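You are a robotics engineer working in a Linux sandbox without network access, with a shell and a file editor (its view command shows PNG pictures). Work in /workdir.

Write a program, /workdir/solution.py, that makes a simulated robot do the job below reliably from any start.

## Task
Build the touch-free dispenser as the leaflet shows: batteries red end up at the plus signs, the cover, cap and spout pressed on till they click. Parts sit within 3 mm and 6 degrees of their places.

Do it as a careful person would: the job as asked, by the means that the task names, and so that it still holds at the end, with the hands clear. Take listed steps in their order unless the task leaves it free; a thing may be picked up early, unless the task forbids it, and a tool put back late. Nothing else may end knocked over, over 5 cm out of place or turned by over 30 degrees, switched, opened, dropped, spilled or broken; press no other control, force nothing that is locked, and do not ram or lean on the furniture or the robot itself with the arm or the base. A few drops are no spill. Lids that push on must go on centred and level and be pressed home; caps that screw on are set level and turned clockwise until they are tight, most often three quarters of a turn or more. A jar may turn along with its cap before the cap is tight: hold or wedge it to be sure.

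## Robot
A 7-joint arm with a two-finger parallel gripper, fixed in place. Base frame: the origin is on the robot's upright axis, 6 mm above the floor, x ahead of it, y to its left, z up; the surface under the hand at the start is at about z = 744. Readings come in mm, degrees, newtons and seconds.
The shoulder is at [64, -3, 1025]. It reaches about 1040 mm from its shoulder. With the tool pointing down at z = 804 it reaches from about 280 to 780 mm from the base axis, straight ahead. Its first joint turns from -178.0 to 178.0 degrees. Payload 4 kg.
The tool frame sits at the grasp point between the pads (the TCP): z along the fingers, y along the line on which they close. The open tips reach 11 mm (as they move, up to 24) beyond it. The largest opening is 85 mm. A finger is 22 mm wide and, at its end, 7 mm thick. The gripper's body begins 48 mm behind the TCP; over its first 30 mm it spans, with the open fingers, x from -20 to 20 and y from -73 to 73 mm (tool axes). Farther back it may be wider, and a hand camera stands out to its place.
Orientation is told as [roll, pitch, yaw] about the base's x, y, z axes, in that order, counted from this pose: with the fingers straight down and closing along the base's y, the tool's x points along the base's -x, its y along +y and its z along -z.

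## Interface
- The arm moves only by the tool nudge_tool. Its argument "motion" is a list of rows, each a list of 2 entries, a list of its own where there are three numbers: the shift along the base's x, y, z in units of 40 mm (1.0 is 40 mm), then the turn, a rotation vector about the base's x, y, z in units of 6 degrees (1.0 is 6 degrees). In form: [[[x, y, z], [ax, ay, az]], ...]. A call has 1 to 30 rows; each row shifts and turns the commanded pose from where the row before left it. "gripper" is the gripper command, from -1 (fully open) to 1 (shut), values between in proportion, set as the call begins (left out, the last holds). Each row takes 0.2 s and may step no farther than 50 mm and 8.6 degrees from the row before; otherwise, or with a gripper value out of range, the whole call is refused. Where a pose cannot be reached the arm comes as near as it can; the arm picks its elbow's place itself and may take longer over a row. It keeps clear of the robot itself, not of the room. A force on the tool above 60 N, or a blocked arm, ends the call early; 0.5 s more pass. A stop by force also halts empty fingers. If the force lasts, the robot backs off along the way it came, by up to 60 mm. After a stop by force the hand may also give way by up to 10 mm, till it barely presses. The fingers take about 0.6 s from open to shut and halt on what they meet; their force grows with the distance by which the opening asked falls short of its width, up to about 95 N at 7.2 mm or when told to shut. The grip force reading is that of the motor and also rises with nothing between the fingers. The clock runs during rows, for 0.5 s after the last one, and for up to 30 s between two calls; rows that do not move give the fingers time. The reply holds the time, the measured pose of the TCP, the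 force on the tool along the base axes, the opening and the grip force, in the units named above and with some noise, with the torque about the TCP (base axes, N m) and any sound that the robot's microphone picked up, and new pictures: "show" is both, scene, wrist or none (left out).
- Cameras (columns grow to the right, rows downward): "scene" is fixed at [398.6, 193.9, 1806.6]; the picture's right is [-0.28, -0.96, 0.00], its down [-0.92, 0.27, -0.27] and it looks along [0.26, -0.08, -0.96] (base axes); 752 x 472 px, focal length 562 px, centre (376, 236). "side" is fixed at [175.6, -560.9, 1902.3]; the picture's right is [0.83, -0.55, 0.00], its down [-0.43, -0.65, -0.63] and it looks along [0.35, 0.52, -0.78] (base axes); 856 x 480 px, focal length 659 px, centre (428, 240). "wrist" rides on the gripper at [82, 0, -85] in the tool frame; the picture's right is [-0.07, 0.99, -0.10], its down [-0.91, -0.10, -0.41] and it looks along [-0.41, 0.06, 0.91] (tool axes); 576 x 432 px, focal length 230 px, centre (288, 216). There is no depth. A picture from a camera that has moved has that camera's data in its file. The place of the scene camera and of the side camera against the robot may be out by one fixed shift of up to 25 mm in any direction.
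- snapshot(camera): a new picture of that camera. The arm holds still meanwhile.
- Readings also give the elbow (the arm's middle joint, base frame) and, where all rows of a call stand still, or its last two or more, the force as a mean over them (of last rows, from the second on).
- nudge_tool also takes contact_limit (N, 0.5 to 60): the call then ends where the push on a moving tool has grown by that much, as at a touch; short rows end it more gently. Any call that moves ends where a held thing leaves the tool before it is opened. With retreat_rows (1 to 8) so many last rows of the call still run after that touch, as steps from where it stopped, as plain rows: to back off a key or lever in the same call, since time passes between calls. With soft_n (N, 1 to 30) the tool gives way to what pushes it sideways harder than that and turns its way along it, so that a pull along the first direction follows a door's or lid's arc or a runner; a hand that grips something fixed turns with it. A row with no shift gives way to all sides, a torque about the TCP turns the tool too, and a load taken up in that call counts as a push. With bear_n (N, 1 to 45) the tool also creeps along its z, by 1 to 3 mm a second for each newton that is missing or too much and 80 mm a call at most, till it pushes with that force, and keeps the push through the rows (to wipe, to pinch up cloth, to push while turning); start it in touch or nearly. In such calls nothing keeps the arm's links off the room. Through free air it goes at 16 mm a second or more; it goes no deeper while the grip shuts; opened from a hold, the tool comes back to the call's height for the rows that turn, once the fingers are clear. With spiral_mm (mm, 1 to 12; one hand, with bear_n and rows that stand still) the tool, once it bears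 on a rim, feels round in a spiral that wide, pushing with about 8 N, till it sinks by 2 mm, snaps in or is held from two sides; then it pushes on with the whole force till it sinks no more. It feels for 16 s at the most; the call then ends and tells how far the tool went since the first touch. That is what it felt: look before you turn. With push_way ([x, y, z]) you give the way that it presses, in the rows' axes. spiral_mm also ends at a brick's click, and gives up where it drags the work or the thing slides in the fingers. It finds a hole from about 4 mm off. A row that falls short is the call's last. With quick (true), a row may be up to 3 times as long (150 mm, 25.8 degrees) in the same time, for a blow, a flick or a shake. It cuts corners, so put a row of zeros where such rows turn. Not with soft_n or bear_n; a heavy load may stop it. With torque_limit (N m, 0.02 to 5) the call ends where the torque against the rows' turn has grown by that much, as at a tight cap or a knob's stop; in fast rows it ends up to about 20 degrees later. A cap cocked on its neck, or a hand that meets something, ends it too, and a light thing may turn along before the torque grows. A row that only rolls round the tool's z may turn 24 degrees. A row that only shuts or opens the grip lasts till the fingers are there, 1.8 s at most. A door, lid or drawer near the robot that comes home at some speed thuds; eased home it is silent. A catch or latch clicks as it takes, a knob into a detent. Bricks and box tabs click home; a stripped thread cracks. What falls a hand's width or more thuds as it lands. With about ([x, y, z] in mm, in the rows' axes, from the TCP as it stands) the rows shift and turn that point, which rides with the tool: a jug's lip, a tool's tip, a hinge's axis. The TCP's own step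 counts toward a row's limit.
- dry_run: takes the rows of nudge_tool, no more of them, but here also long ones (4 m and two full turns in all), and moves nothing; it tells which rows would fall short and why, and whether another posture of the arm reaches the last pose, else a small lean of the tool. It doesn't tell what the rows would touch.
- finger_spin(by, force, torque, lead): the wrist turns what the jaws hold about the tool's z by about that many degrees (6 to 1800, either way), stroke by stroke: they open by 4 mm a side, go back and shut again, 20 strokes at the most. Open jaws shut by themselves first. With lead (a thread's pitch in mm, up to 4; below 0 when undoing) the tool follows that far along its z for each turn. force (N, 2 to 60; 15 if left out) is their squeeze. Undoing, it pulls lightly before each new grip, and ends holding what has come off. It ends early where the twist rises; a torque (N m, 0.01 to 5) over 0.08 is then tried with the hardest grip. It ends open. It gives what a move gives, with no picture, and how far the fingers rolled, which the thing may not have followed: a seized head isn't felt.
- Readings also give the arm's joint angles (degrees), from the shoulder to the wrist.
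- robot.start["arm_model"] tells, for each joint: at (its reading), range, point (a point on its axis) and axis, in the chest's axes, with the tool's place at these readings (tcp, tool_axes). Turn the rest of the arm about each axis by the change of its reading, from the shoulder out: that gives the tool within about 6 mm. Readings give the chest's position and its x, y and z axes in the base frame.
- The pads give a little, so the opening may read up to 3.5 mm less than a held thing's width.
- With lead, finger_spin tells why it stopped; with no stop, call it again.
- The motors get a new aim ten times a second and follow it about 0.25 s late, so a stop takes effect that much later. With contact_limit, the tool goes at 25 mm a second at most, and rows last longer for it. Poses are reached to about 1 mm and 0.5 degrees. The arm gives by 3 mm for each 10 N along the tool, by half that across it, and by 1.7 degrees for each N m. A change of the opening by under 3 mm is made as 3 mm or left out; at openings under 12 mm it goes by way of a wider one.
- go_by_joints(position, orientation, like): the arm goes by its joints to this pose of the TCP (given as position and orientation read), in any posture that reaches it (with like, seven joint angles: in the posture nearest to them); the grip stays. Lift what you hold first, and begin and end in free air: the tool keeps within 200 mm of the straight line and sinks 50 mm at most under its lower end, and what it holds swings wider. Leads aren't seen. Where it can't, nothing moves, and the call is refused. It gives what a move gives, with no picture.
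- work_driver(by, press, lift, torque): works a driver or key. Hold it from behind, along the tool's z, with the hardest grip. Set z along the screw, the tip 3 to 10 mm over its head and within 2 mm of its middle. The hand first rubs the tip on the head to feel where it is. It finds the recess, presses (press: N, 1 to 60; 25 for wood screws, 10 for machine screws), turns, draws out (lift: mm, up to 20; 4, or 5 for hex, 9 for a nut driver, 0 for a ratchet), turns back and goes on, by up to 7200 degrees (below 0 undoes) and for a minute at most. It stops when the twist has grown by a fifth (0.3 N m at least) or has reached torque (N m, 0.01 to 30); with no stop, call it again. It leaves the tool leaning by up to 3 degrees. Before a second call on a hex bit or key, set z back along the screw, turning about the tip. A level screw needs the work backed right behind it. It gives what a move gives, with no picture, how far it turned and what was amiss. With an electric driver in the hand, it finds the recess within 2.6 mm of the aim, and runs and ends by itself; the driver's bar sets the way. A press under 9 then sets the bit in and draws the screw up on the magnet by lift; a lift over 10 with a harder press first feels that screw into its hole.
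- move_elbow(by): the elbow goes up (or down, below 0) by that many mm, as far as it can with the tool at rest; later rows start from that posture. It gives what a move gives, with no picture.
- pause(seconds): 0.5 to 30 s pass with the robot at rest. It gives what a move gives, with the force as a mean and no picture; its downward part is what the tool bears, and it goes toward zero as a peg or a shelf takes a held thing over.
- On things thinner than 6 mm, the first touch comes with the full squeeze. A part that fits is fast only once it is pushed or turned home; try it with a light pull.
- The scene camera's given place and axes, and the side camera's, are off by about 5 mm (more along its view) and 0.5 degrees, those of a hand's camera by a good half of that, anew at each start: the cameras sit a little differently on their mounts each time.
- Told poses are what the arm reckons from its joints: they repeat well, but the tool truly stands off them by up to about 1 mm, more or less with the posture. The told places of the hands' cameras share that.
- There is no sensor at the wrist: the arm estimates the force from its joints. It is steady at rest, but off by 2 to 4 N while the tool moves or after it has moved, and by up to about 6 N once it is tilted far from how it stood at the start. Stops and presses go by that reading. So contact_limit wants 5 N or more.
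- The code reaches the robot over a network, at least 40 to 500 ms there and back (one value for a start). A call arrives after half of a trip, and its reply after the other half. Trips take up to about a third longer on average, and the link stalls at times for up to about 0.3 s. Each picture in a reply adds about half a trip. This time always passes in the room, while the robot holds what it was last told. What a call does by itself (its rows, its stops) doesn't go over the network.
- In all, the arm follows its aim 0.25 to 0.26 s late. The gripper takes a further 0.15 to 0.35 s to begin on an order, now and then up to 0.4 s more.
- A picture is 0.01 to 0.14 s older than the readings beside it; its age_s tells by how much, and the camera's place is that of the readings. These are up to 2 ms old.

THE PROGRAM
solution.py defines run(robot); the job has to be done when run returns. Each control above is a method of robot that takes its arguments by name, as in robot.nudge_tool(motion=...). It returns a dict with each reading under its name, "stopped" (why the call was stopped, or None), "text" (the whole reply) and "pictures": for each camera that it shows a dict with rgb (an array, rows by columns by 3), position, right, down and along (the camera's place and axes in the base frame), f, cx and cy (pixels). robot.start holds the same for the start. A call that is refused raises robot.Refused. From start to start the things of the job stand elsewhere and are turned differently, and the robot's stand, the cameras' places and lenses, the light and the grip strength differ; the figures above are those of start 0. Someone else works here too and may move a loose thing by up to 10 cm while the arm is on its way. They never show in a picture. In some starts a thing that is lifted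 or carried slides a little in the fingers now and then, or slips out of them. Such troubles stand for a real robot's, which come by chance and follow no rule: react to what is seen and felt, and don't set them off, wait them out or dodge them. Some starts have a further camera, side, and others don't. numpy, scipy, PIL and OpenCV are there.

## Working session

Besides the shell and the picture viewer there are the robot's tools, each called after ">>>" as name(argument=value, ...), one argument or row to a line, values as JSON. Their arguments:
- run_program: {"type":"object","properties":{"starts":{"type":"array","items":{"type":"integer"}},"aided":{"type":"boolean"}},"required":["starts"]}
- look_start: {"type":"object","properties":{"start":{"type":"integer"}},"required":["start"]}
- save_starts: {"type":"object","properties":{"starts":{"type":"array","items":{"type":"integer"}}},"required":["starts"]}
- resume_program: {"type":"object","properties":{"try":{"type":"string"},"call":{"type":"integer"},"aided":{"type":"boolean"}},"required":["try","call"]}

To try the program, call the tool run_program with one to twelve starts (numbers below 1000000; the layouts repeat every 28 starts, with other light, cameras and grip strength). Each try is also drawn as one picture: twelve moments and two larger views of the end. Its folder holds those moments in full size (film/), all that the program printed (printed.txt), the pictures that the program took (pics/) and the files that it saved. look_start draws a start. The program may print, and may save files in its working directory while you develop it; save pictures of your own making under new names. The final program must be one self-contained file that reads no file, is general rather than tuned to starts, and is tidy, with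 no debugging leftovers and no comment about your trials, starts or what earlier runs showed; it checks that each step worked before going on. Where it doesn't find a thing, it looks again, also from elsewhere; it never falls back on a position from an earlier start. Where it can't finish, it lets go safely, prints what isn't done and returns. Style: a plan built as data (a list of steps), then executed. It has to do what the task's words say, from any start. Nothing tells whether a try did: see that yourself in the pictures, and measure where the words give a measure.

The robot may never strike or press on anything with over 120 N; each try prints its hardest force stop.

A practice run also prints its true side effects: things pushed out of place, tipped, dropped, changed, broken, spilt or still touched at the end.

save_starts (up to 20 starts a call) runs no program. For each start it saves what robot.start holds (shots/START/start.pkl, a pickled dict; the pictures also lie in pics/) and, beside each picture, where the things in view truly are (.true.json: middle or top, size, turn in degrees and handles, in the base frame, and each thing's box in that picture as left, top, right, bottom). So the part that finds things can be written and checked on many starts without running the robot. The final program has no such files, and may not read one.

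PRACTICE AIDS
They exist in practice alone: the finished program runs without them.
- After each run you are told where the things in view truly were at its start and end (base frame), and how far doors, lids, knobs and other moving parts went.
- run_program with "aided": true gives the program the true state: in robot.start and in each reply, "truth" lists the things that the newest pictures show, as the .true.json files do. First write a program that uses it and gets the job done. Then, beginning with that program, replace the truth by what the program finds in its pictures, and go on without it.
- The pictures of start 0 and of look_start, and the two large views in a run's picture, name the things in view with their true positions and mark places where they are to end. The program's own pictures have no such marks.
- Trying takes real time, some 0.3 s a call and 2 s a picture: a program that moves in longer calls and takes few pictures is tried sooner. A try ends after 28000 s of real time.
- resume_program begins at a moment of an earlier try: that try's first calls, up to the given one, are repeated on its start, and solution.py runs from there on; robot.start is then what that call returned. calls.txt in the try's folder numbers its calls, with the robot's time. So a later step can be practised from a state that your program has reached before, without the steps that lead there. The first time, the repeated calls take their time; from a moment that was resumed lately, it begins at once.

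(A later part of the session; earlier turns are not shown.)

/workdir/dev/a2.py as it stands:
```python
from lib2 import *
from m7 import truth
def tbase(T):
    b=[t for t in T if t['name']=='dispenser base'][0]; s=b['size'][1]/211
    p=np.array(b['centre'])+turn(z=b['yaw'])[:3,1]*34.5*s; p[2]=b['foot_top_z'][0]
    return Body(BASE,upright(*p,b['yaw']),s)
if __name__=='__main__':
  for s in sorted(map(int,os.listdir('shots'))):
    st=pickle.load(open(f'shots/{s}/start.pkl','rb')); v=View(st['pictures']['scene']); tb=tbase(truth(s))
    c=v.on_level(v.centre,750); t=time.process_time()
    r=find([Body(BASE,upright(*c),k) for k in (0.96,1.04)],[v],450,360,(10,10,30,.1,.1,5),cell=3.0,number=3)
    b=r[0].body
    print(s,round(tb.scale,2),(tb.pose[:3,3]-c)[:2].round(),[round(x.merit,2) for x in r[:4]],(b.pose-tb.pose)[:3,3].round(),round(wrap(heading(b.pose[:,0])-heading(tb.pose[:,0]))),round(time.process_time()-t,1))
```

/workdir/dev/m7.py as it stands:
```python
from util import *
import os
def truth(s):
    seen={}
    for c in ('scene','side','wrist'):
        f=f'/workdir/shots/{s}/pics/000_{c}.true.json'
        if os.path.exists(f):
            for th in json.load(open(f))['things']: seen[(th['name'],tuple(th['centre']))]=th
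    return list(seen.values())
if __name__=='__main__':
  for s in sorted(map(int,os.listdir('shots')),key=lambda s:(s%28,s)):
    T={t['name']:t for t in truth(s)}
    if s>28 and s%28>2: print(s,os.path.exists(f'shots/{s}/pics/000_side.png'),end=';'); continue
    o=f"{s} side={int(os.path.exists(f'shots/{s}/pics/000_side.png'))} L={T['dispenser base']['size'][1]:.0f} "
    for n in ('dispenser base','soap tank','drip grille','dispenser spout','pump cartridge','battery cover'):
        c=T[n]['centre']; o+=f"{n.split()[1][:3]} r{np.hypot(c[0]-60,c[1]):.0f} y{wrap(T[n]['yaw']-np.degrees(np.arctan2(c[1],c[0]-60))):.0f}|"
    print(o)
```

```bash
cd /workdir && cat src/40_arm.py src/45_grips.py src/50_bench.py
```

```text
# ------------------------------------------------------------------- the arm

def hand_pose(point, yaw):
    """The hand at a point with its fingers straight down."""
    return upright(*point, yaw) @ DOWN


def lean_of(tool):
    """The rotation vector that tips an upright hand into this pose's direction."""
    axis = np.cross((0, 0, -1), tool[:3, 2])
    return unit(axis) * angle_between((0, 0, -1), tool[:3, 2])


class Arm:
    """Moves the hand, keeping track of the commanded pose and the latest readings."""

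    STILL = [[0, 0, 0], [0, 0, 0]]

    def __init__(self, robot):
        self.robot, self.mount, self.clicks = robot, np.eye(4), 0
        model = robot.start["arm_model"]
        joints = np.array(model["point"])
        self.shoulder = np.array(robot.start["chest position"]) + np.r_[joints[0, :2], joints[1, 2]]
        self.hand_length = norm(joints[5] - model["tcp"])
        self.upper_arm, self.forearm = norm(joints[3] - joints[1]), norm(joints[5] - joints[3])
        self.read(robot.start)
        self.aim, self.opening = self.pose, FULLY_OPEN
        self.camera = moved(inverse(self.pose), robot.start["pictures"]["wrist"]["position"])
        scene = View(robot.start["pictures"]["scene"])
        self.facing = self.outward(scene.on_level(scene.centre, ROUGH_FLOOR))

    def read(self, reply):
        self.reply, self.gap = reply, reply["finger_gap"]
        self.force = np.array(reply.get("mean force", reply["wrist_force"]))
        self.pose = shift(*reply["position"])
        self.pose[:3, :3] = Rotation.from_euler("xyz", reply["orientation"], degrees=True).as_matrix() @ DOWN[:3, :3]
        self.clicks += "click" in reply["text"]

    def outward(self, point):
        return unit((point - self.shoulder) * (1, 1, 0))

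    def easy_yaw(self, point):
        """The hand's yaw with the wrist in the middle of its range."""
        return heading(self.outward(point)) + 180

    def twist(self, tools):
        """How far the hand is turned from its easy yaw. Like the next three, it also takes a stack of poses."""
        side, along = tools[..., :3, 0], tools[..., :3, 2]
        levelled = side + side[..., 2:] / (1.0001 - along[..., 2:]) * (along + (0, 0, -1))
        return wrap(heading(levelled) - heading(self.outward(tools[..., :3, 3])))

    def wrist(self, tools):
        return tools[..., :3, 3] - self.hand_length * tools[..., :3, 2] - self.shoulder

    def spare_reach(self, tools):
        return self.upper_arm + self.forearm - norm(self.wrist(tools))

    def wrist_angles(self, tools):
        """The forearm's roll, the wrist's bend and the hand's roll, with the elbow up."""
        wrist, along = self.wrist(tools), tools[..., :3, 2]
        span, out = norm(wrist), unit(wrist * (1, 1, 0))
        slope = np.arcsin(wrist[..., 2] / span) - np.arccos(
            np.clip((self.forearm ** 2 + span ** 2 - self.upper_arm ** 2) / (2 * self.forearm * span), -1, 1))
        forearm = out * np.cos(slope)[..., None] + np.sin(slope)[..., None] * (0, 0, 1)
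        hinge, twist = unit(np.cross(along, forearm)), self.twist(tools)
        roll = np.degrees(np.arctan2(-dot(hinge, tools[..., :3, 0]), dot(hinge, tools[..., :3, 1])))
        return angle_between(hinge, np.cross(out, (0, 0, 1))), angle_between(forearm, along), twist + wrap(roll - twist)

    def strain(self, tools):
        """A cost for each pose that grows as the arm nears its limits, and is infinite beyond them."""
        swivel, bend, roll = self.wrist_angles(tools)
        spare, winding = self.spare_reach(tools), np.maximum(np.abs(roll), np.abs(self.twist(tools)))
        lean = angle_between(tools[..., :3, 2], (0, 0, -1))
        cost = (lean / 25) ** 2 + lean / 60 + 3 * ramp(spare, 40, 0) ** 2 + ramp(winding, 100, 175) ** 2
        cost = cost + ramp(bend, 45, 20) + ramp(bend, 100, 112)
        return np.where((spare > 5) & (bend > 20) & (bend < 112) & (swivel < 100) & (winding < 172) & (lean < 73),
                        cost, np.inf)

    def within_reach(self, tool, pivot=None, spare=15.0):
        """The pose, leant about the pivot just enough for the arm to reach it."""
        pivot = tool[:3, 3] if pivot is None else pivot
        lean = about(pivot, turn(*np.cross(self.outward(pivot), (0, 0, 0.25))))
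        for _ in range(240):
            if self.spare_reach(tool) >= spare and self.wrist_angles(tool)[1] < 113:
                break
            tool = lean @ tool
        return tool

    def unwind(self, height):
        """Takes up the plain posture, elbow up and wrist untwisted, over the middle of the bench."""
        point = np.r_[(self.shoulder + 500 * self.facing)[:2], height]
        self.read(self.robot.go_by_joints(position=point.tolist(), orientation=[0, 0, float(wrap(self.easy_yaw(point)))],
                                          like=[float(heading(self.facing)), 25, 0, 70, 0, 85, 0]))
        self.aim = self.pose

    def follow(self, poses, still=0, **options):
        """Goes through the poses, one a row; tells whether it got to the last."""
        rows = [[((end - start)[:3, 3] / 40).tolist(), (rotation_between(start, end) / 6).tolist()]
                for start, end in zip([self.aim] + poses, poses)] + [self.STILL] * still
        show = options.pop("show", "none")
        for first in range(0, len(rows), 30):
            self.read(self.robot.nudge_tool(motion=rows[first:first + 30], **options,
                                            show=show if first + 30 >= len(rows) else "none"))
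            if self.reply["stopped"] or "out of reach" in self.reply["text"] or "bear_n" in options:
                self.aim = self.pose
                return False
        self.aim = poses[-1] if poses else self.aim
        return True

    def line(self, goal, pace=10.0, **options):
        """Goes straight to a pose, at pace mm a row."""
        travel, rotation = (goal - self.aim)[:3, 3], rotation_between(self.aim, goal)
        count = int(max(norm(travel) / pace, norm(rotation) / 4)) + 1
        return self.follow([nudged(self.aim, np.r_[travel, rotation] * row / count)
                            for row in range(1, count + 1)], **options)

    def travel(self, goal, height, **options):
        """Rises to a height, swings over without winding the wrist past its ends, and sinks to the goal."""
        def coordinates(tool, z, twist):
            offset = tool[:3, 3] - self.shoulder
            return np.r_[norm(offset[:2]), heading(offset), z, twist, lean_of(tool)[:2]]

        def pose_at(radius, bearing, z, twist, lean_x, lean_y):
            point = np.r_[self.shoulder[:2] + radius * turn(z=bearing)[:2, 0], z]
            spare = min(15.0, *(self.spare_reach(end) + norm(point - end[:3, 3]) / 10 for end in (self.aim, goal)))
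            return self.within_reach(nudged(hand_pose(point, bearing + 180 + twist), (0, 0, 0, lean_x, lean_y, 0)),
                                     spare=spare - 0.01)

        joint = self.reply["joint angles"][6]
        twists = joint + wrap(self.twist(self.aim) - joint), self.twist(goal)
        corners = np.array([coordinates(self.aim, self.aim[2, 3], twists[0]),
                            coordinates(self.aim, max(height, self.aim[2, 3]), twists[0]),
                            coordinates(goal, max(height, goal[2, 3]), twists[1]),
                            coordinates(goal, goal[2, 3], twists[1])])
        poses = []
        for start, end in zip(corners, corners[1:]):
            rows = norm((end - start) / (36, 3, 34, 9, 4, 4))
            count = int(rows + 1.5 * np.sqrt(rows) + 0.9)
            poses += [pose_at(*start + (end - start) * (1 - np.cos(np.pi * row / count)) / 2)
                      for row in range(1, count + 1)]
        return self.follow(self.eased(poses[:-1] + [goal]), **options)

    def eased(self, poses):
        """The same way, with rows put in wherever one would be too long."""
        way = [self.aim]
        for pose in poses:
            start, step = way[-1], np.r_[(pose - way[-1])[:3, 3], rotation_between(way[-1], pose)]
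            count = int(max(norm(step[:3]) / 45, norm(step[3:]) / 8.4)) + 1
            way += [nudged(start, step * row / count) for row in range(1, count + 1)]
        return way[1:]

    def set_gap(self, gap):
        gap = float(np.clip(gap, 0, FULLY_OPEN))
        if gap != self.opening:
            self.opening = gap
            self.follow([], still=1, gripper=1 - 2 * gap / FULLY_OPEN)

    def look(self):
        """A wrist picture, taken once the hand has come to rest."""
        self.follow([], still=1, show="wrist")
        self.aim = self.pose
        return View(self.reply["pictures"]["wrist"], self.mount, self.pose, self.gap)

    def fixed_views(self):
        for camera in ("scene", "side"):
            if camera in self.robot.start["pictures"]:
                yield View(self.robot.snapshot(camera=camera)["pictures"][camera])


# ----------------------------------------------------------- choosing a grip

Grips = namedtuple("Grips", "poses widths costs")
Reaches = namedtuple("Reaches", "costs tools")
PICK_PLAY, RELEASE_PLAY = 10.0, 7.0


@functools.cache
def grips_of(kind, scale):
    """The ways to hold a kind of part: tool poses in its frame, and a cost for how slight each hold is."""
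    grips = []
    for solid, yaw in kind.holds:
        frame = upright(*solid.centre * scale, yaw)
        across, width, height = solid.half[[1, 0, 2] if yaw == 90 else [0, 1, 2]] * scale
        flat = across - solid.radius * scale
        face = np.array([(x, 0, z) for x in np.linspace(-flat, flat, int(flat) | 1)
                         for z in np.linspace(-height, height, int(height * 1.5) + 2)])
        bulges = moved(inverse(frame), kind.shape.edges[:, :3] * scale)
        bulges = bulges[np.abs(bulges[:, 1]) > width + 0.5]
        anchors = np.array([(8 * x, 0, z) for x in range(-int(flat / 11), int(flat / 11) + 1)
                            for z in np.linspace(3 - height, height - 3, int(height / 7) + 2)])
        pad_points = np.array([(x, 0, tip_reach(2 * width) - depth) for x in (0, -5, 5) for depth in (3, 4, 5, 7, 11)])
        for flip, tilt in itertools.product((0, 180), range(-180, 180, 6)):
            attitude = turn(y=tilt) @ turn(z=flip) @ DOWN
            origins = (anchors @ attitude[:3, :3])[:, None] - pad_points
            origins = origins.reshape(-1, 1, 3)
            touch, bulge = (points @ attitude[:3, :3] - origins - (0, 0, tip_reach(2 * width)) for points in (face, bulges))
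            on_pad = (np.abs(touch[..., 0]) < 11) & (touch[..., 2] < 0.01) & (touch[..., 2] > -36)
            centres = (touch * on_pad[..., None]).sum(1) / on_pad.sum(1)[:, None]
            spreads = np.sqrt((norm(touch - centres[:, None]) ** 2 * on_pad).sum(1) / on_pad.sum(1))
            depths = np.where(on_pad, -touch[..., 2], 0).max(1)
            off_axis = norm(moved(frame @ attitude, centres + origins[:, 0] + (0, 0, tip_reach(2 * width)))[:, :2])
            costs = (4 / spreads) ** 2 + (9 / depths) ** 2 + (centres[:, 0] / 10) ** 2 + off_axis / 12
            free = ~((np.abs(bulge[..., 0]) < 12) & (bulge[..., 2] < 0.9)).any(1)
            grips += [(frame @ attitude @ shift(*origin[0]), 2 * width, cost)
                      for origin, cost in zip(origins[free], costs[free]) if cost < 9]
    return Grips(*map(np.array, zip(*grips)))


@functools.cache
def hand_points(width, play):
    """Points on the hand as it opens round a width, with the extra berth that each one wants."""
    gripper, tip = gripper_shape(round(width + play)), tip_reach(round(width + play))
    points = np.vstack([gripper.edges[:, :3], WRIST.edges[:, :3]])
    berths = 4 * ramp(tip - points[:, 2], 30, 120)
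    cells = np.c_[np.rint(points / (3.5 + 3 * berths.round())[:, None]), berths.round()]
    kept = np.flatnonzero(np.minimum(gripper.distance(points), WRIST.distance(points)) > -0.5)
    kept = kept[np.argsort(-norm(points[kept] + (0, 0, 150)))]
    kept = kept[np.unique(cells[kept], axis=0, return_index=True)[1]]
    kept = kept[np.argsort(-points[kept, 2], kind="stable")]
    return points[kept] + (0, 0, tip_reach(width - 3) - tip), berths[kept]


class Room:
    """The free space above the bodies round a point, for a hand that comes straight down."""

    CELL, HALF, AMPLE = 0.5, 200.0, 5.0

    def __init__(self, centre, floor, bodies):
        self.corner, self.floor = np.asarray(centre[:2]) - self.HALF, floor
        blocks = [moved(body.pose, solid.corners * body.scale) for body in bodies for solid in body.shape.solids]
        self.known = cv2.convexHull(np.vstack(blocks)[:, :2].astype(np.float32))[:, 0]
        free = np.ones((int(2 * self.HALF / self.CELL),) * 2, np.uint8)
        tops, layers = [np.inf], [np.full_like(free, 255)]
        for block in sorted(blocks, key=lambda block: -block[:, 2].max()):
            cells = np.rint(((block[:, :2] - self.corner) / self.CELL - 0.5) * 8).astype(np.int32)
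            cv2.fillConvexPoly(free, cv2.convexHull(cells), 0, shift=3)
            tops.append(block[:, 2].max())
            layers.append(cv2.convertScaleAbs(cv2.distanceTransform(free, cv2.DIST_L2, 3).clip(0, 50), alpha=5))
        self.tops, self.layers = np.array(tops[::-1]), np.array(layers[::-1])

    def clearance(self, points, berths=0.0):
        """How far each point stays, sideways, from whatever stands as high as it."""
        cells = np.clip((points[..., :2] - self.corner) / self.CELL, 0, self.layers.shape[1] - 1).astype(int)
        heights = points[..., 2] - berths - 0.8
        gaps = self.layers[np.searchsorted(self.tops, heights), cells[..., 1], cells[..., 0]] * (self.CELL / 5)
        return np.where(heights > self.floor, gaps - berths, 0.0)

    def trespass(self, points):
        """How far the low points stray from the known bodies, to where other things may stand."""
        sides = unit(np.roll(self.known, -1, 0) - self.known)[:, ::-1] * (1, -1)
        beyond = (points[..., :2] @ sides.T - dot(sides, self.known)).max(-1) - 40
        return np.clip(np.minimum(beyond, self.floor + 140 - points[..., 2]), 0, None)

    def crowding(self, tools, width, play):
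        """A cost for each hand pose that grows as it nears something, and is infinite if it touches."""
        points, berths = hand_points(width, play)
        costs, alive = np.full(len(tools), np.inf), np.arange(len(tools))
        for some in (slice(0, 40, 8), slice(0, None, 11), slice(None)):
            spots = points[some] @ tools[alive, :3, :3].transpose(0, 2, 1) + tools[alive, None, :3, 3]
            gaps = self.clearance(spots, berths[some]).min(1)
            alive, spots, gaps = alive[gaps > 1.4], spots[gaps > 1.4], gaps[gaps > 1.4]
        sunk = self.clearance(spots[:, :60:3] - (0, 0, 1.5)).min(1)
        costs[alive] = (2 * ramp(gaps, self.AMPLE, 1) ** 2 + 0.7 * (sunk < 1)
                        + (self.trespass(spots[:, ::11]).max(1) / 25) ** 2)
        return costs


def reaches_for(arm, kind, body, room, lift, play, skews=(0,)):
    """For each grip on a resting body, the best hand pose among those that look alike, and its cost.

    With a skew the pads meet the part at a slant, and it lines up with them as they shut.
    """
    grips = grips_of(kind, body.scale)
    best = Reaches(np.full(len(grips.costs), np.inf), grips.poses.copy())
    for number, skew in itertools.product(range(kind.turns), skews):
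        tools = body.pose @ turn(z=360 * number / kind.turns) @ grips.poses @ about((0, 0, 16), turn(x=skew))
        costs = np.full(len(tools), np.inf)
        some = tools[:, 2, 2] < -0.25
        costs[some] = np.maximum(arm.strain(tools[some]), arm.strain(shift(z=lift) @ tools[some])) + abs(skew) / 2
        costs[costs >= best.costs] = np.inf
        for width in np.unique(grips.widths):
            some = np.isfinite(costs) & (grips.widths == width)
            costs[some] += np.concatenate([room.crowding(batch, width, play)
                                           for batch in np.array_split(tools[some], some.sum() // 500 + 1)])
        better = costs < best.costs
        best.costs[better], best.tools[better] = costs[better], tools[better]
    return best


# ------------------------------------------------ what is known of the bench

class Trouble(Exception):
    """Something did not go as it should."""


class Part:
    """A part with its last seen body and, once it is fitted, its step."""

    def __init__(self, kind, body):
        self.kind, self.body, self.lost, self.step = kind, body, True, None


class Bench:
    """Finds the base, the tray and the parts, and keeps track of them."""

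    SURE = 0.66

    def __init__(self, arm):
        self.arm, self.floor, self.parts = arm, ROUGH_FLOOR, []
        self.base = self.tray = None

    @property
    def scale(self):
        return self.base.scale

    def seat(self, step):
        """The body of a step's part when it is home."""
        return Body(step.kind.shape, self.base.pose @ placed(step.seat, step.seat[:3, 3] * self.scale), self.scale)

    def bodies(self, but=None):
        parts = [self.seat(part.step) if part.step else part.body
                 for part in self.parts if part is not but and not part.lost]
        return [self.base, self.tray, self.tray._replace(shape=TRAY_RIM)] + parts

    def ceiling(self, but=None):
        """A height that is clear of everything."""
        return max(self.floor + 100, *(corners_of(body)[:, 2].max() for body in self.bodies(but))) + 20

    def go(self, tool, but=None, hang=30.0):
        """Takes the hand, and what hangs so far below its TCP, over everything to a pose."""
        if not self.arm.travel(tool, self.ceiling(but) + hang):
            raise Trouble("the arm was stopped on its way")

    def look_at(self, point, distance, twist=0.0, tilt=0.0):
        """Brings the camera over a point, with the fingers clear, and takes a picture."""
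        arm = self.arm
        tool = turn(*np.cross(arm.outward(point), (0, 0, tilt))) @ hand_pose(point, arm.easy_yaw(point) + twist)
        for further in range(0, 200, 10):
            pose = arm.within_reach(tool @ shift(*-arm.camera - (distance + further) * turn(y=-12)[:3, 2]), point)
            if pose[2, 3] > self.ceiling() + 25:
                break
        self.go(pose)
        return arm.look()

    def rough_place(self, shape, scales):
        """A large thing's rough place, from the fixed cameras or else from the hand's."""
        for view in self.wide_views():
            middle = view.on_level(view.centre, self.floor)
            best = find([Body(shape, upright(*middle), scale) for scale in scales], [view], 480, 360,
                        (10, 10, 0.1, 0.1, 0.1, 5, 0.03), cell=3.0, number=3)[0]
            if best.merit > self.SURE:
                return best.body
        raise Trouble("the base or the tray is nowhere to be seen")

    def wide_views(self):
        """Pictures of the whole bench: those at hand first, then new ones from other places."""
        arm = self.arm
        yield from arm.fixed_views()
        for bearing in (0, 35, -35):
            point = arm.shoulder + moved(turn(z=bearing), arm.facing) * 650
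            yield self.look_at(np.r_[point[:2], self.floor], 450)
            yield from arm.fixed_views()

    def survey(self):
        self.base = self.tray = self.rough_place(BASE, (0.95, 1.0, 1.05))
        self.tray = self.rough_place(TRAY, (self.scale,))
        self.arm.unwind(self.floor + 340)
        signs = self.measure_base()
        self.parts = [Part(kind, self.tray) for kind in KINDS.values()
                      for _ in range(len(WELLS) if kind.shape is BATTERY else 1)]
        self.search_tray()
        return signs

    def measure_base(self):
        """Measures the base, the kit's size, the bench's height and the camera's seat; reads the signs."""
        views = [self.look_at(middle_of(self.base), 310)]
        self.base = find([self.base._replace(scale=self.scale * factor) for factor in (0.96, 1, 1.04)], views, 140, 60,
                         (10, 10, 0.1, 0.1, 0.1, 5, 0.04), cell=1.5, number=2)[0].body
        deck = moved(self.base.pose, (0, -10, DECK))
        views += [self.look_at(deck, 200, twist, tilt) for twist, tilt in ((-90, 0), (0, 20), (90, 0), (0, -12))]
        rough = fit_pose(self.base, views, (5, 5, 10, 0.05, 0.05, 2, 0.04), reaches=(12, 8))
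        base, mount = fit_mount(rough, views)
        for view in views:
            view.mount = mount
        note('calib', mount[:3, 3], base.pose[:3, 3], base.scale, [support(base, [view]) for view in views])  #dev
        if min(support(base, [view]) for view in views) < self.SURE:
            raise Trouble("the base could not be measured")
        self.arm.mount, self.floor = mount, base.pose[2, 3]
        self.base = self.levelled(base)
        patch = np.array(list(itertools.product(range(-5, 6), range(-3, 4), [0])))
        spots = [moved(base.pose, (patch + (x, SIGN_Y, DECK)) * base.scale) for x in WELLS]
        note('signs', [np.mean([likeness(view.colours(view.pixels(spot)), "red") for view in views]) for spot in spots])  #dev
        return [np.mean([likeness(view.colours(view.pixels(spot)), "red") for view in views]) > 0.15 for spot in spots]

    def levelled(self, body):
        return body._replace(pose=upright(*body.pose[:2, 3], self.floor, heading(body.pose[:, 0])))

    def search_tray(self):
        """Looks at the tray from three sides and finds the lost parts on it."""
        middle = np.r_[self.tray.pose[:2, 3], self.floor + 30]
        views = [self.look_at(middle, distance, twist) for distance, twist in ((250, -70), (310, 0), (250, 70))]
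        guess = self.levelled(self.tray)._replace(scale=self.scale)
        self.tray = find([guess], views, 130, 360, (10, 10, 0.1, 0.1, 0.1, 5), cell=2.0, number=4)[0].body
        self.check(views)
        floor = moved(self.tray.pose, (0, 0, TRAY_FLOOR * self.scale))
        for part in self.parts:
            if part.lost:
                attitudes = [np.eye(4), turn(x=180)] if part.kind.shape is BATTERY else [np.eye(4)]
                self.seek(part, views, [floor], attitudes, 170)

    def seek(self, part, views, points, attitudes, radius):
        """Seeks a part that rests in one of the attitudes round, and level with, one of the points."""
        others, sightings = self.bodies(part), []
        for point, attitude in itertools.product(points, attitudes):
            on_end = abs(attitude[2, 2]) > 0.9
            sweep = 360 / part.kind.turns * (part.kind.turns < ROUND) if on_end else 360
            sightings += find([resting(part.kind.shape, self.scale, point, attitude)], views, radius, sweep,
                              (4, 4, 1, 2, 2, 8 if sweep else 0.01), others, number=8)
        sightings = [sighting for sighting in sightings if not overlaps(sighting.body, others[3:])]
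        best = max(sightings, key=lambda sighting: sighting.merit, default=Sighting(0, None))
        note('seek', part.kind.name, best.merit, truth_error(part.kind, best.body))  #dev
        if best.merit > self.SURE:
            part.body, part.lost = best.body, False

    def check(self, views):
        """Marks as lost each loose part that should show in the pictures but does not."""
        for part in self.parts:
            if part.step or part.lost:
                continue
            others = self.bodies(part)
            good = [view for view in views if view.shows(corners_of(part.body), others).mean() > 0.6]
            if good:
                body = fit_pose(part.body, good, (1, 1, 0.5, 0.5, 0.5, 1), others, (2.5, 1.5))
                part.lost = support(body, good, others) < 0.5
                if support(body, good, others) < 0.65: note('LOW', part.kind.name, support(body, good, others), truth_error(part.kind, part.body))  #dev

    def sight_base(self, view, others):
        """The base as one close picture shows it, or None if it is not where it was."""
        base = fit_pose(self.base, [view], (2, 2, 0.7, 0.15, 0.15, 1), others)
        if support(base, [view], others) < 0.6:
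            return None
        self.base = self.levelled(base)
        return base


def overlaps(body, others):
    return any(other.shape.distance(moved(inverse(other.pose), middle_of(body)) / other.scale) < 3 for other in others)
```

```bash
cd /workdir && cat src/60_build.py dev/hooks.py dev/lib2.py dev/kv.py
```

```text
# -------------------------------------------------------------- building

Move = namedtuple("Move", "cost grip width pick target")


class Builder:
    """Carries out the steps."""

    SQUEEZE, TOUCH, HARDEST = 4.5, 7.0, 52.0

    def __init__(self, robot):
        self.arm = Arm(robot)
        self.bench = Bench(self.arm)
        self.held = None

    def reaches(self, part, body, lift, play, skews=(0,)):
        room = Room(middle_of(body), self.bench.floor, self.bench.bodies(part) + [body])
        return reaches_for(self.arm, part.kind, body, room, lift, play, skews)

    def parking_spots(self, part):
        """Free places on the tray, the roomiest first."""
        bench = self.bench
        room = Room(bench.tray.pose[:3, 3], bench.floor, bench.bodies(part))
        grid = np.array(list(itertools.product(range(-90, 91, 5), range(-100, 101, 5), [TRAY_FLOOR])))
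        spots = moved(bench.tray.pose, grid * bench.scale)
        radius = norm((part.kind.shape.corners - part.kind.shape.middle)[:, :2]).max() * bench.scale
        low, high = (room.clearance(spots + (0, 0, z)) for z in (3, 45))
        ease = 3 * np.minimum(low - radius, 12) + np.minimum(high, 60) - norm(spots - self.arm.shoulder) / 5
        return spots[[ease.argmax()]]

    def next_move(self, part, step):
        """The way to take a part to its seat, or else to a place where it can be gripped anew."""
        grips, seat = grips_of(part.kind, self.bench.scale), self.bench.seat(step)

        def move(start, end):
            costs = start.costs + grips.costs + end.costs
            best = costs.argmin()
            return Move(costs[best], grips.poses[best], grips.widths[best], start.tools[best],
                        end.tools[best] @ inverse(grips.poses[best]))

        end = self.reaches(part, seat, step.stroke + 10, RELEASE_PLAY)
        fair = (end.costs + grips.costs).min() + 4
        for skews in ((0,), (0, -4, 4, -8, 8, -12, 12)):
            start = self.reaches(part, part.body, 26, PICK_PLAY, skews)
            direct = move(start, end)
            if direct.cost < fair:
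                return direct, True
        best, cost = direct, direct.cost
        for spot, yaw in itertools.product(self.parking_spots(part), range(0, 360 // part.kind.turns, 20)):
            stage = self.reaches(part, resting(seat.shape, seat.scale, spot, turn(z=yaw) @ seat.pose), 26, PICK_PLAY)
            first = move(start, stage)
            total = first.cost + 4 + move(stage, end).cost
            if total < cost:
                best, cost = first, total
        if not np.isfinite(cost):
            raise Trouble(f"the {part.kind.name} cannot be gripped")
        return best, best is direct

    def approach(self, part, move):
        """Comes down over a part in two stages, looking each time; gives the pose for gripping it."""
        arm, bench = self.arm, self.bench
        grip = inverse(part.body.pose) @ move.pick
        tips = moved(move.pick, (0, 0, tip_reach(move.width)))[2]
        arm.set_gap(FULLY_OPEN)
        for height in (bench.ceiling(), corners_of(part.body)[:, 2].max() + 18):
            tool = arm.within_reach(shift(z=height - tips) @ part.body.pose @ grip, spare=5)
            if height == bench.ceiling():
                bench.go(tool)
            else:
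                arm.set_gap(move.width + PICK_PLAY)
                arm.line(tool, pace=15)
            view = arm.look()
            bench.check([view])
            others = bench.bodies(part)
            body = fit_pose(part.body, [view], (2, 2, 0.2, 0.3, 0.3, 3 if part.kind.turns < ROUND else 0.01), others)
            note(' look', support(body, [view], others), middle_of(body) - middle_of(part.body), truth_error(part.kind, body))  #dev
            part.lost = support(body, [view], others) < 0.55
            if any(other.lost for other in bench.parts):
                raise Trouble("something has been moved")
            part.body = body
        return part.body.pose @ grip

    def pick(self, part, move):
        arm = self.arm
        tool = self.approach(part, move)
        arm.line(tool, pace=5, contact_limit=self.TOUCH)
        note(' down', (arm.pose - tool)[:3, 3], bool(arm.reply['stopped']))  #dev
        if arm.pose[2, 3] - tool[2, 3] > 2:
            part.lost = True
            raise Trouble(f"the fingers met something beside the {part.kind.name}")
        miss = (inverse(tool) @ arm.pose)[:3, 3] * (1, 0, 1)
        arm.set_gap(move.width - self.SQUEEZE)
        self.held, self.grip = part, move.grip @ shift(*miss)
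        note(' grip', arm.gap - move.width, arm.reply['gripper_force'], arm.force)  #dev
        arm.line(shift(z=26) @ arm.aim, pace=6)

    def carried(self):
        return self.held.body._replace(pose=self.arm.pose @ inverse(self.grip))

    def sight_held(self, view):
        """Measures how the held part sits in the fingers."""
        pads, guess = self.arm.pose @ shift(z=15), self.carried()
        body = fit_pose(guess, [view], (0.4, 0.3, 0.3, 0.4, 0.5, 0.4), reaches=(2, 1.5), frame=pads)
        found = support(body, [view])
        change = inverse(pads) @ body.pose @ inverse(guess.pose) @ pads  #dev
        note(' held', found, change[:3, 3], rotation_between(np.eye(4), change), truth_error(self.held.kind, body), self.arm.gap)  #dev
        keep(view, body)  #dev
        if found < 0.5:
            raise Trouble(f"the {self.held.kind.name} is not in the fingers")
        self.grip = inverse(body.pose) @ self.arm.pose

    def carry(self, pose):
        """Carries the held part over everything to a pose."""
        hang = max(self.arm.pose[2, 3] - corners_of(self.carried())[:, 2].min(),
                   (pose @ self.grip)[2, 3] - corners_of(self.held.body._replace(pose=pose))[:, 2].min())
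        self.bench.go(pose @ self.grip, self.held, hang)

    def release(self, width):
        arm = self.arm
        self.held.body = self.carried()
        arm.set_gap(width + RELEASE_PLAY)
        rise = corners_of(self.held.body)[:, 2].max() + 15 - moved(arm.pose, (0, 0, tip_reach(width)))[2]
        self.held = None
        arm.line(arm.within_reach(shift(z=rise) @ arm.aim, spare=4))

    def park(self, move):
        self.carry(shift(z=15) @ move.target)
        self.sight_held(self.arm.look())
        self.arm.line(shift(z=8) @ move.target @ self.grip)
        self.arm.line(shift(z=-1.5) @ move.target @ self.grip, pace=3, contact_limit=self.TOUCH)
        self.release(move.width)

    def insert(self, step, move):
        arm, bench = self.arm, self.bench
        seat, stroke = inverse(bench.base.pose) @ move.target, step.stroke * bench.scale
        self.carry(shift(z=stroke + 12) @ move.target)
        view = arm.look()
        self.sight_held(view)
        base = bench.sight_base(view, bench.bodies(self.held)[1:] + [self.carried()])
        if base is None:
            raise Trouble("the base has been moved")
        home = base.pose @ seat
        foot = moved(inverse(home), np.r_[home[:2, 3], corners_of(bench.seat(step))[:, 2].min()])
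        arm.line(shift(z=stroke + 3) @ home @ self.grip, pace=5, still=1)
        for attempt in range(4):
            error = (moved(home, foot) - moved(self.carried().pose, foot)) * (1, 1, 0)
            note(' align', error[:2], rotation_between(self.carried().pose, home), base.pose[:3, 3], (arm.pose - arm.aim)[:3, 3])  #dev
            if norm(error) < 0.35 or attempt == 3:
                break
            arm.line(shift(*error * 0.7) @ arm.aim, still=1)
        clicks = arm.clicks
        depth = (home @ self.grip)[2, 3]
        arm.line(shift(z=depth - 4 - arm.pose[2, 3]) @ arm.aim, pace=3, contact_limit=self.TOUCH)
        note(' in', arm.pose[2, 3] - depth, 'of', stroke, bool(arm.reply['stopped']), arm.force, arm.clicks)  #dev
        if step.clicks:
            self.bear_down(clicks, depth)
        self.release(move.width)

    def bear_down(self, clicks, depth):
        """Pushes down harder and harder until there is a click, and eases off again."""
        arm = self.arm
        rest, start = arm.force[2], arm.aim
        while arm.clicks == clicks and arm.force[2] - rest < 45 and start[2, 3] - arm.aim[2, 3] < 35:
            arm.line(shift(z=-2.5) @ arm.aim, pace=1.5)
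            note('  push', arm.pose[2, 3] - depth, arm.force, arm.clicks)  #dev
        arm.line(placed(arm.aim, np.r_[arm.aim[:2, 3], arm.pose[2, 3]]), pace=4)

    def choose(self, step):
        """The loose part that suits a step best."""
        seat = self.bench.seat(step)
        loose = [part for part in self.bench.parts if part.kind is step.kind and not part.step and not part.lost]
        if not loose:
            raise Trouble(f"no {step.kind.name} is to be found")
        return max(loose, key=lambda part: part.body.pose[:3, 2] @ seat.pose[:3, 2])

    def attempt(self, step):
        bench = self.bench
        if any(part.lost for part in bench.parts):
            bench.search_tray()
        part = self.choose(step)
        move, home = self.next_move(part, step)
        note('==', step.name, move.cost, home, 'lean', angle_between(move.pick[:3, 2], (0, 0, -1)), 'w', move.width, 't', self.arm.reply['t'])  #dev
        self.pick(part, move)
        if not home:
            self.park(move)
            return False
        self.insert(step, move)
        view = self.arm.look()
        others = bench.bodies(part)
        body = fit_pose(bench.seat(step), [view], (1, 1, 4, 1, 1, 2), others)
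        keep(view, body)  #dev
        note(' seated', support(body, [view], others), (inverse(bench.seat(step).pose) @ body.pose)[:3, 3], truth_error(part.kind, bench.seat(step)))  #dev
        part.step = step
        return True

    def do(self, step):
        for _ in range(4):
            try:
                if self.attempt(step):
                    return True
            except Trouble as trouble:
                print(f"{step.name}: {trouble}")
                note('TROUBLE', trouble, bool(self.arm.reply['stopped']))  #dev
                if self.held:
                    return False
        return False


def run(robot):
    builder = Builder(robot)
    plan = plan_for(builder.bench.survey())
    for step in plan:
        if not builder.do(step):
            return


import pickle as _pickle, time as _time, traceback as _tb
_LOG, _KEPT, _NOTES, _TRUTH = [], [], [], []
def _fmt(x):
    if isinstance(x, (float, np.floating)): return f'{x:.2f}'
    if isinstance(x, (np.ndarray, list, tuple)): return '[' + ' '.join(_fmt(v) for v in x) + ']'
    return str(x)
def note(*a): _NOTES.append(f'{len(_LOG) - 1}:' + ' '.join(map(_fmt, a)))
def keep(view, body):
    _KEPT.append((len(_LOG) - 1, [n for n, k in KINDS.items() if k.shape is body.shape], body.pose, body.scale, view.mount))
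def truth_error(kind, body):
    if body is None: return ''
    T = [t for t in _TRUTH if {'pump cartridge': 'pump'}.get(t['name'], t['name'].split()[-1]) == kind.name and 'bottle' not in t['name']]
    if not T: return ''
    t = min(T, key=lambda t: norm(t['centre'] - middle_of(body)))
    return 'T' + str((t['centre'] - middle_of(body)).round(1).tolist()).replace(' ', '') + (f" y{wrap(t['yaw'] - heading(body.pose[:, 0]), 360 / kind.turns):.0f}" if kind.turns < ROUND else '') + f" t{t['tilt']}"
class _Spy:
    def __init__(self, robot): self._r = robot; self.start = robot.start; self.Refused = robot.Refused; _LOG.append(self._slim(robot.start))
    def _slim(self, r):
        r = dict(r)
        r['pictures'] = {c: {**p, 'rgb': cv2.imencode('.png', np.asarray(p['rgb']))[1]} for c, p in (r.get('pictures') or {}).items()}
        return r
    def __getattr__(self, name):
        f = getattr(self._r, name)
        def call(**k):
            r = f(**k); _LOG.append({**self._slim(r), 'call': (name, k)})
            if r.get('truth'): _TRUTH[:] = r['truth']
            extra = [l for l in r['text'].split('\n') if l.split(':')[0] not in r and l.strip() and 'png' not in l]
            for key in r:
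                if 'sound' in key or 'heard' in key: extra.append(f'{key}={r[key]}')
            if extra: note('   >>', ' | '.join(extra)[:200])
            return r
        return call
_run = run
def run(robot):
    try: _run(_Spy(robot))
    except Exception: note(_tb.format_exc()); print(_tb.format_exc()[-500:])
    finally:
        note('cpu', _time.process_time())
        open('notes.txt', 'w').write('\n'.join(_NOTES) + '\n'); _pickle.dump(_LOG, open('log.pkl', 'wb')); _pickle.dump(_KEPT, open('kept.pkl', 'wb'))
from lib import *
def rundir(n,s=None): return glob.glob(f'/workdir/runs/{int(n):03d}_start{"*" if s is None else s}')[0]
def loadlog(n,s=None): return pickle.load(open(rundir(n,s)+'/log.pkl','rb'))
def wviews(n,s=None,mount=np.eye(4)):
    out=[]
    for d in loadlog(n,s):
        if 'position' in d: last=d
        if 'wrist' in (d.get('pictures') or {}): out.append(View(d['pictures']['wrist'],mount,tool_of(last),last['finger_gap']))
    return out
def loadlog(n,s=None):
    L=pickle.load(open(rundir(n,s)+'/log.pkl','rb'))
    for d in L:
        for p in (d.get('pictures') or {}).values():
            if np.ndim(p['rgb'])<3: p['rgb']=cv2.imdecode(p['rgb'],1)
    return L
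from lib2 import *
# usage: kv.py run start [calls...]  -> kept overlays (or whole pictures for listed calls)
n,s=map(int,sys.argv[1:3]); L=loadlog(n,s); K=pickle.load(open(rundir(n,s)+'/kept.pkl','rb')); sel=sys.argv[3:]
ims=[]
V=lambda i,m: View(L[i]['pictures']['wrist'],m,tool_of(L[i]),L[i]['finger_gap'])
for i,name,pose,k,m in K:
    if not sel or str(i) in sel or name[0] in sel:
        im=draw(V(i,m),[Body(KINDS[name[0]].shape,pose,k)],size=320,crop=14,gamma=.7); cv2.putText(im,str(i),(5,20),0,.6,(0,255,255),2); ims.append(im)
for x in sel:
    if x[0]=='w':
        im=np.ascontiguousarray(list(L[int(x[1:])]['pictures'].values())[0]['rgb'][...,::-1]); cv2.putText(im,x,(5,20),0,.6,(0,255,255),2); ims.append(im)
mont(ims,min(len(ims),3 if any(x[0]=='w' for x in sel) else 5),'v/kv.png')
```

```bash
cd /workdir && cat dev/lib.py dev/b1.py dev/b2.py && ls runs && ls runs/013_start0 && cat runs/013_start0/notes.txt | cut -c1-170 | head -80
```

```text
import glob,sys,os,pickle,json,time
sys.path.insert(0,'/workdir/dev')
for _f in sorted(glob.glob('/workdir/src/*.py')): exec(compile(open(_f).read(),_f,'exec'))
from mont import mont
np.set_printoptions(precision=2,suppress=True,linewidth=170)
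def tool_of(d):
    T=shift(*d['position']); T[:3,:3]=Rotation.from_euler('xyz',d['orientation'],degrees=True).as_matrix(); return T@DOWN
def rundir(n): return glob.glob(f'/workdir/runs/{int(n):03d}_*')[0]
def loadlog(n): return pickle.load(open(rundir(n)+'/log.pkl','rb'))
def wviews(n,mount=np.eye(4)):
    out=[]
    for d in loadlog(n):
        if 'position' in d: last=d
        if 'wrist' in (d.get('pictures') or {}): out.append(View(d['pictures']['wrist'],mount,tool_of(last),last['finger_gap']))
    return out
def draw(view,bodies,others=(),size=400,crop=True,gamma=1):
    tr=[view.trace(b,others) for b in bodies]; px=np.vstack([t.pixels for t in tr]+[np.zeros((0,2))])
    H,W=view.rgb.shape[:2]
    if crop and len(px): c=(px.max(0)+px.min(0))/2; h=(px.max(0)-px.min(0)).max()/2+(8 if crop is True else crop); k=size/2/h; o=c-h; sz=(size,size)
    else: k=size/H; o=np.zeros(2); sz=(int(W*k),size)
    im=cv2.warpAffine((255*(view.rgb[...,::-1]/255.)**gamma).astype(np.uint8),np.array([[k,0,-k*o[0]],[0,k,-k*o[1]]]),sz,flags=cv2.INTER_CUBIC)
    for t in tr:
        off,cl=view.edge_offsets(t,1.5)
        for p,a,b in zip(t.pixels,off,cl): cv2.circle(im,tuple(int(x*16) for x in (p-o)*k),14,(0,255,0) if abs(a)<.9 and b>.5 else (255,0,255),-1,cv2.LINE_AA,4)
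    return im
def fit_shape(f,g,b,vs,sp,O=(),reaches=(3,2,2,1.5,1.5),gs=None):
    from scipy.spatial import cKDTree
    g=np.array(g,float)+.013; g0=g.copy(); gs=np.array([1 if abs(v)>3.5 else .15 for v in g]) if gs is None else np.array(gs)
    for reach in reaches:
        b=b._replace(shape=f(*g)); E=b.shape.edges[:,:3]; tree=cKDTree(E); D=[]
        for e in np.eye(len(g)):
            for h in (1e-3,-1e-3):
                E2=f(*(g+e*h)).edges[:,:3]
                if len(E2)==len(E): D.append((E2-E)/h); break
            else: D.append(0*E)
        A=[];r=[];w=[]
        for v in vs:
            t=v.trace(b,O); off,cl=v.edge_offsets(t,reach); ix=tree.query(t.points)[1]
            m=lambda pose,P:((v.pixels(moved(pose,P*b.scale))-t.pixels)*t.normals).sum(1)/.01
            A.append(np.stack([m(nudged(b.pose,e*sp*.01),t.points) for e in np.eye(6)]+[m(b.pose,t.points+d[ix]*q*.01) for d,q in zip(D,gs)],1)); r.append(off); w.append(t.weights*cl)
        A=np.vstack(A);r=np.concatenate(r);w=np.concatenate(w); x=np.zeros(A.shape[1])
        for wd in np.geomspace(reach,.4,6):
            ww=w/(1+((A@x-r)/wd)**2); x=np.linalg.solve((A.T*ww)@A+np.eye(len(x)),A.T@(ww*r))
        b=b._replace(pose=nudged(b.pose,x[:6]*sp)); g=np.where(abs(g0)<=3.6,np.maximum(g+x[6:]*gs,.05),g+x[6:]*gs)
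    b=b._replace(shape=f(*g))
    print(f.__name__,b.pose[:3,3],b.pose[:3,2],round(heading(b.pose[:,0]),1),dict(zip(f.__code__.co_varnames,g.round(2).tolist())),round(support(b,vs,O),2))
    return b
from lib2 import *
from m7 import truth
from a2 import tbase
class R: pass
NAME={'soap tank':'tank','dispenser spout':'spout','pump cartridge':'pump','tank cap':'cap','tank strainer':'strainer','drip grille':'grille','battery cover':'cover','battery':'battery'}
def resting(shape,scale,point,attitude):
    c=moved(attitude,shape.corners*scale); m=moved(attitude,shape.middle*scale)
    return Body(shape,shift(*(np.array(point)-(m[0],m[1],c[:,2].min())))@attitude,scale)
def world(s):
    r=R(); r.start=pickle.load(open(f'shots/{s}/start.pkl','rb')); arm=Arm(r); T=truth(s); b=tbase(T); k=b.scale
    parts=[(KINDS[NAME[t['name']]],resting(KINDS[NAME[t['name']]].shape,k,(*t['centre'][:2],b.pose[2,3]+4*k),turn(z=t['yaw'])@turn(x=180*(t['tilt']>90)))) for t in T if t['name'] in NAME]
    st=[t for t in T if 'strainer' in t['name']][0]; yaw=[t for t in T if 'spout' in t['name']][0]['yaw']
    tt=[t for t in T if 'parts tray' in t['name']]
    c=tt[0]['centre'] if tt else np.array(st['centre'])-moved(turn(z=yaw),(70.8*k,-102.4*k,0))
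    tp=upright(c[0],c[1],b.pose[2,3],yaw)
    return arm,b,[Body(TRAY,tp,k),Body(TRAY_RIM,tp,k)],parts
if __name__=='__main__':
  for s in map(int,sys.argv[1:]):
    arm,b,tray,parts=world(s); k=b.scale; done=[]; o=f'{s}:'; t0=time.process_time()
    for step in plan_for([1,0,1,0]):
        goal=Body(step.kind.shape,b.pose@placed(step.seat,step.seat[:3,3]*k),k)
        c=[i for i,(kd,bd) in enumerate(parts) if kd is step.kind and bd.pose[2,2]*goal.pose[2,2]>0]
        if not c: o+=' miss'; done.append(goal); continue
        body=parts[c[0]][1]
        A=reaches_for(arm,step.kind,body,Room(middle_of(body),b.pose[2,3],[b]+tray+done+[p[1] for p in parts]),28,PICK_PLAY)
        parts.pop(c[0]); done.append(goal)
        B=reaches_for(arm,step.kind,goal,Room(middle_of(goal),b.pose[2,3],[b]+tray+done+[p[1] for p in parts]),step.stroke+10,RELEASE_PLAY)
        G=grips_of(step.kind,k); tot=A.costs+B.costs+G.costs; g=tot.argmin()
        ln=lambda t:angle_between(t[:3,2],(0,0,-1))
        tipz=moved(B.tools[g],(0,0,tip_reach(G.widths[g])))[2]; top=moved(goal.pose,goal.shape.corners*k)[:,2].max()
        o+=f' {step.name[:3]} {tot[g]:.1f}/{ln(A.tools[g]):.0f}/{top-tipz:.0f}' if np.isfinite(tot[g]) else f' {step.name[:3].upper()} X({A.costs.min():.1f},{B.costs.min():.1f})'
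    print(o,f'{time.process_time()-t0:.0f}s',flush=True)
from b1 import *
ims=[]
for s in range(28):
    arm,b,tray,parts=world(s); k=b.scale; im=np.full((280,260,3),255,np.uint8); inv=inverse(tray[0].pose)
    P=lambda X:(moved(inv,X)[:,:2]*(1,-1)+(130,140)).astype(np.int32)
    for bd in tray+[p[1] for p in parts]:
        for so in bd.shape.solids:
            X=moved(bd.pose,so.corners*k); h=int(235-2*(X[:,2].max()-b.pose[2,3])); cv2.fillConvexPoly(im,cv2.convexHull(P(X)),(h,h,h))
    o=f'{s}: '
    for name,gone,w in (('cover',('battery',),22.9),('grille',('battery','cover','pump'),56),('grille',('battery','cover','pump'),52)):
        kd=KINDS[name]; body=[p[1] for p in parts if p[0] is kd][0]; G=grips_of(kd,k); sel=(abs(G.widths-w*k)<.1)&(G.costs<5)
        if w==56: cv2.line(im,*map(tuple,P(moved(body.pose,[(-28,0,0),(28,0,0)])).tolist()),(0,0,255),2)
        room=Room(middle_of(body),b.pose[2,3],tray+[p[1] for p in parts if p[0].name not in gone+(name,)])
        T=body.pose@G.poses[sel]; T=T[T[:,2,2]<-.8]; ok=np.isfinite(arm.strain(T)+arm.strain(shift(z=20)@T))
        pts,be=hand_points(w*k,6)
        g=room.clearance(pts@T[:,:3,:3].transpose(0,2,1)+T[:,None,:3,3]).min(1)
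        o+=f'{name[0]}{w:.0f} {g[ok].max(initial=-1):.0f} ({g.max():.0f})  '
    c=middle_of(body); cv2.arrowedLine(im,*map(tuple,P(np.array([c,c+arm.outward(c)*55])).tolist()),(0,160,0),2)
    cv2.putText(im,f'{s} r{norm((c-arm.shoulder)[:2]):.0f}',(20,270),0,.6,(255,0,0),2); ims.append(im); print(o,end='\n' if s%2 else ' | ')
mont(ims,7,'v/b2.png')
003_start0
004_start0
005_start0
006_start0
007_start0
009_start0
010_start0
011_start1
011_start12
011_start14
011_start2
011_start3
011_start4
011_start5
011_start8
012_start0
013_start0
013_start1
013_start13
013_start15
014_start1
015_start15
calls.txt
film
film.png
kept.pkl
log.pkl
notes.txt
pics
printed.txt
solution.py
13:calib [-2.42 -0.55 2.86] [651.92 -109.41 744.24] 1.04 [0.98 0.98 0.91 0.96 0.92]
13:signs [0.34 0.00 0.28 0.00]
19:seek tank 0.81 T[0.8,-0.6,0.0] y0 t0
19:seek spout 0.93 T[1.3,-1.3,0.5] y0 t3
19:seek pump 0.95 T[1.0,-0.2,0.4] y-0 t0
19:seek cap 0.93 T[0.8,0.1,0.6] t0
19:seek strainer 0.94 T[1.8,-0.2,-0.2] t0
19:seek grille 1.00 T[1.3,-0.0,1.5] y-0 t0
19:seek cover 0.97 T[1.0,-0.5,0.2] y0 t0
19:seek battery 0.98 T[1.3,-0.5,0.3] t0
19:seek battery 0.92 T[0.8,-0.6,0.3] t0
19:seek battery 0.90 T[1.4,-0.4,0.1] t180
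19:seek battery 0.88 T[1.7,-0.0,0.2] t180
19:== battery 1 4.52 True lean 0.35 w 14.52 t 58.60
22: look 0.94 [0.20 0.30 -0.00] T[1.1,-0.8,0.3] t0
25: look 0.94 [-0.11 -0.14 -0.00] T[1.2,-0.7,0.3] t0
26: down [0.45 0.71 -0.22] None
27: grip -0.02 43.60 [-0.50 -0.54 0.16]
31: held 0.79 [0.07 0.21 0.05] [-0.23 0.01 0.00] T[1.4,0.2,-0.1] t1 14.50
32: align [-0.36 0.01] [-0.16 0.12 0.34] [651.84 -109.70 744.23] [0.22 -0.19 -0.34]
33: align [-0.46 0.01] [-0.16 0.12 0.34] [651.84 -109.70 744.23] [0.57 -0.20 -0.04]
34: align [-0.46 0.01] [-0.16 0.12 0.34] [651.84 -109.70 744.23] [0.89 -0.21 -0.14]
35: align [0.40 -0.28] [-0.07 0.16 0.34] [651.84 -109.70 744.23] [0.31 0.18 0.06]
36: in 0.15 of 41.79 None [-0.60 -1.00 6.20] 0
39: seated 0.88 [0.06 0.37 -0.55] T[1.3,-0.4,0.6] t0
39:== battery 2 3.82 True lean 0.05 w 14.52 t 114.70
42: look 0.88 [-0.01 0.02 0.00] T[1.7,-0.1,0.2] t180
45: look 0.72 [-0.20 0.58 -0.00] T[1.9,-0.6,0.2] t180
46: down [0.10 -0.48 0.28] None
47: grip -0.02 43.30 [-1.03 -1.62 -0.47]
51: held 0.83 [-0.21 -0.15 -0.07] [0.20 0.08 -0.00] T[1.7,0.3,0.1] t179 14.50
52: align [0.63 0.68] [0.03 -0.15 -0.24] [651.75 -109.53 744.32] [-0.44 -0.64 -0.57]
53: align [0.33 -0.42] [0.03 -0.15 -0.24] [651.75 -109.53 744.32] [-0.58 -0.02 -0.67]
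54: align [-0.57 0.08] [0.03 -0.15 -0.24] [651.75 -109.53 744.32] [0.09 -0.22 0.03]
55: align [-0.57 0.08] [0.03 -0.15 -0.24] [651.75 -109.53 744.32] [0.49 -0.27 0.23]
56: in -0.08 of 41.79 stopped in row 17: the force on the tool changed by as much as was asked; the commanded pose now lies on the row's line, as far along as the tool go
59: seated 0.91 [0.16 0.18 0.49] T[1.8,-0.5,0.6] t180
59:== battery 3 4.52 True lean 0.43 w 14.52 t 157.80
62: look 0.98 [0.03 -0.04 -0.01] T[0.8,-0.5,0.3] t0
65: look 0.97 [-0.13 -0.01 -0.01] T[0.9,-0.5,0.3] t0
66: down [0.03 -0.62 -0.87] None
67: grip -0.02 42.20 [-0.79 0.02 0.54]
71: held 0.79 [0.24 -0.11 0.10] [0.25 0.18 -0.00] T[0.2,-0.8,-0.1] t1 14.50
72: align [-0.25 -0.15] [-0.34 0.09 -0.14] [652.00 -109.50 744.26] [0.15 -0.24 -0.79]
73: in 0.30 of 41.79 None [-2.70 0.10 4.40] 0
76: seated 0.92 [-0.00 0.01 -0.15] T[1.0,-0.5,0.6] t0
76:== battery 4 3.82 True lean 0.20 w 14.52 t 197.20
79: look 0.80 [0.27 -0.14 -0.00] T[1.2,-0.3,0.1] t180
82: look 0.79 [-0.72 -0.22 -0.00] T[1.9,-0.1,0.1] t180
83: down [-0.07 0.70 0.20] None
84: grip -0.02 41.60 [-0.45 -0.49 0.36]
88: held 0.75 [0.23 0.11 0.07] [-0.27 0.34 0.00] T[0.8,-0.1,-0.1] t179 14.50
89: align [0.03 0.71] [0.18 0.00 0.04] [652.06 -109.51 744.15] [-0.03 -0.50 0.00]
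90: align [-0.58 -0.53] [0.14 0.10 0.04] [652.06 -109.51 744.15] [0.45 0.20 0.10]
91: align [-0.18 0.77] [0.14 0.10 0.04] [652.06 -109.51 744.15] [0.45 -0.72 -0.10]
92: align [0.42 -0.83] [0.14 0.10 0.04] [652.06 -109.51 744.15] [-0.02 0.34 0.10]
93: in 0.20 of 41.79 stopped in row 17: the force on the tool changed by as much as was asked; the commanded pose now lies on the row's line, as far along as the tool got
96: seated 0.88 [0.60 -0.13 -0.79] T[0.4,-0.5,0.6] t180
96:== cover 3.98 True lean 5.04 w 23.93 t 239.80
99: look 0.84 [-0.61 0.40 0.00] T[1.6,-0.9,0.2] y0 t0
102: look 0.84 [0.09 -0.51 -0.03] T[1.5,-0.4,0.2] y-0 t0
103: down [0.18 0.04 0.47] None
104: grip 0.17 45.00 [0.44 -0.78 0.22]
107: held 0.60 [0.11 0.16 0.03] [-0.04 0.01 -0.10] T[1.7,0.2,-0.3] y0 t1 24.10
108: align [-0.04 -0.31] [0.16 0.08 -0.20] [651.75 -109.92 744.14] [-0.03 0.46 -0.72]
109: in 2.27 of 11.49 stopped in row 6: the force on the tool changed by as much as was asked; the commanded pose now lies on the row's line, as far along as the tool got
110:  push 2.07 [-1.10 -0.40 5.10] 0
111:  push 1.77 [-1.70 -0.30 7.60] 0
112:  push 1.27 [-2.60 -0.10 10.40] 0
113:  push 1.27 [-3.80 0.20 13.60] 0
114:   >> heard=snap
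114:  push 0.87 [-6.80 -0.10 15.50] 0
115:  push 0.77 [-7.20 0.20 18.50] 0
116:  push 0.77 [-8.50 0.60 22.30] 0
117:  push 0.77 [-9.80 1.00 25.30] 0
118:  push 0.67 [-11.70 1.80 28.80] 0
119:  push 0.67 [-13.40 3.10 32.80] 0
120:  push 0.57 [-13.30 4.20 33.60] 0
121:  push 0.57 [-15.20 3.10 36.00] 0
122:  push 0.47 [-16.70 3.90 41.30] 0
```

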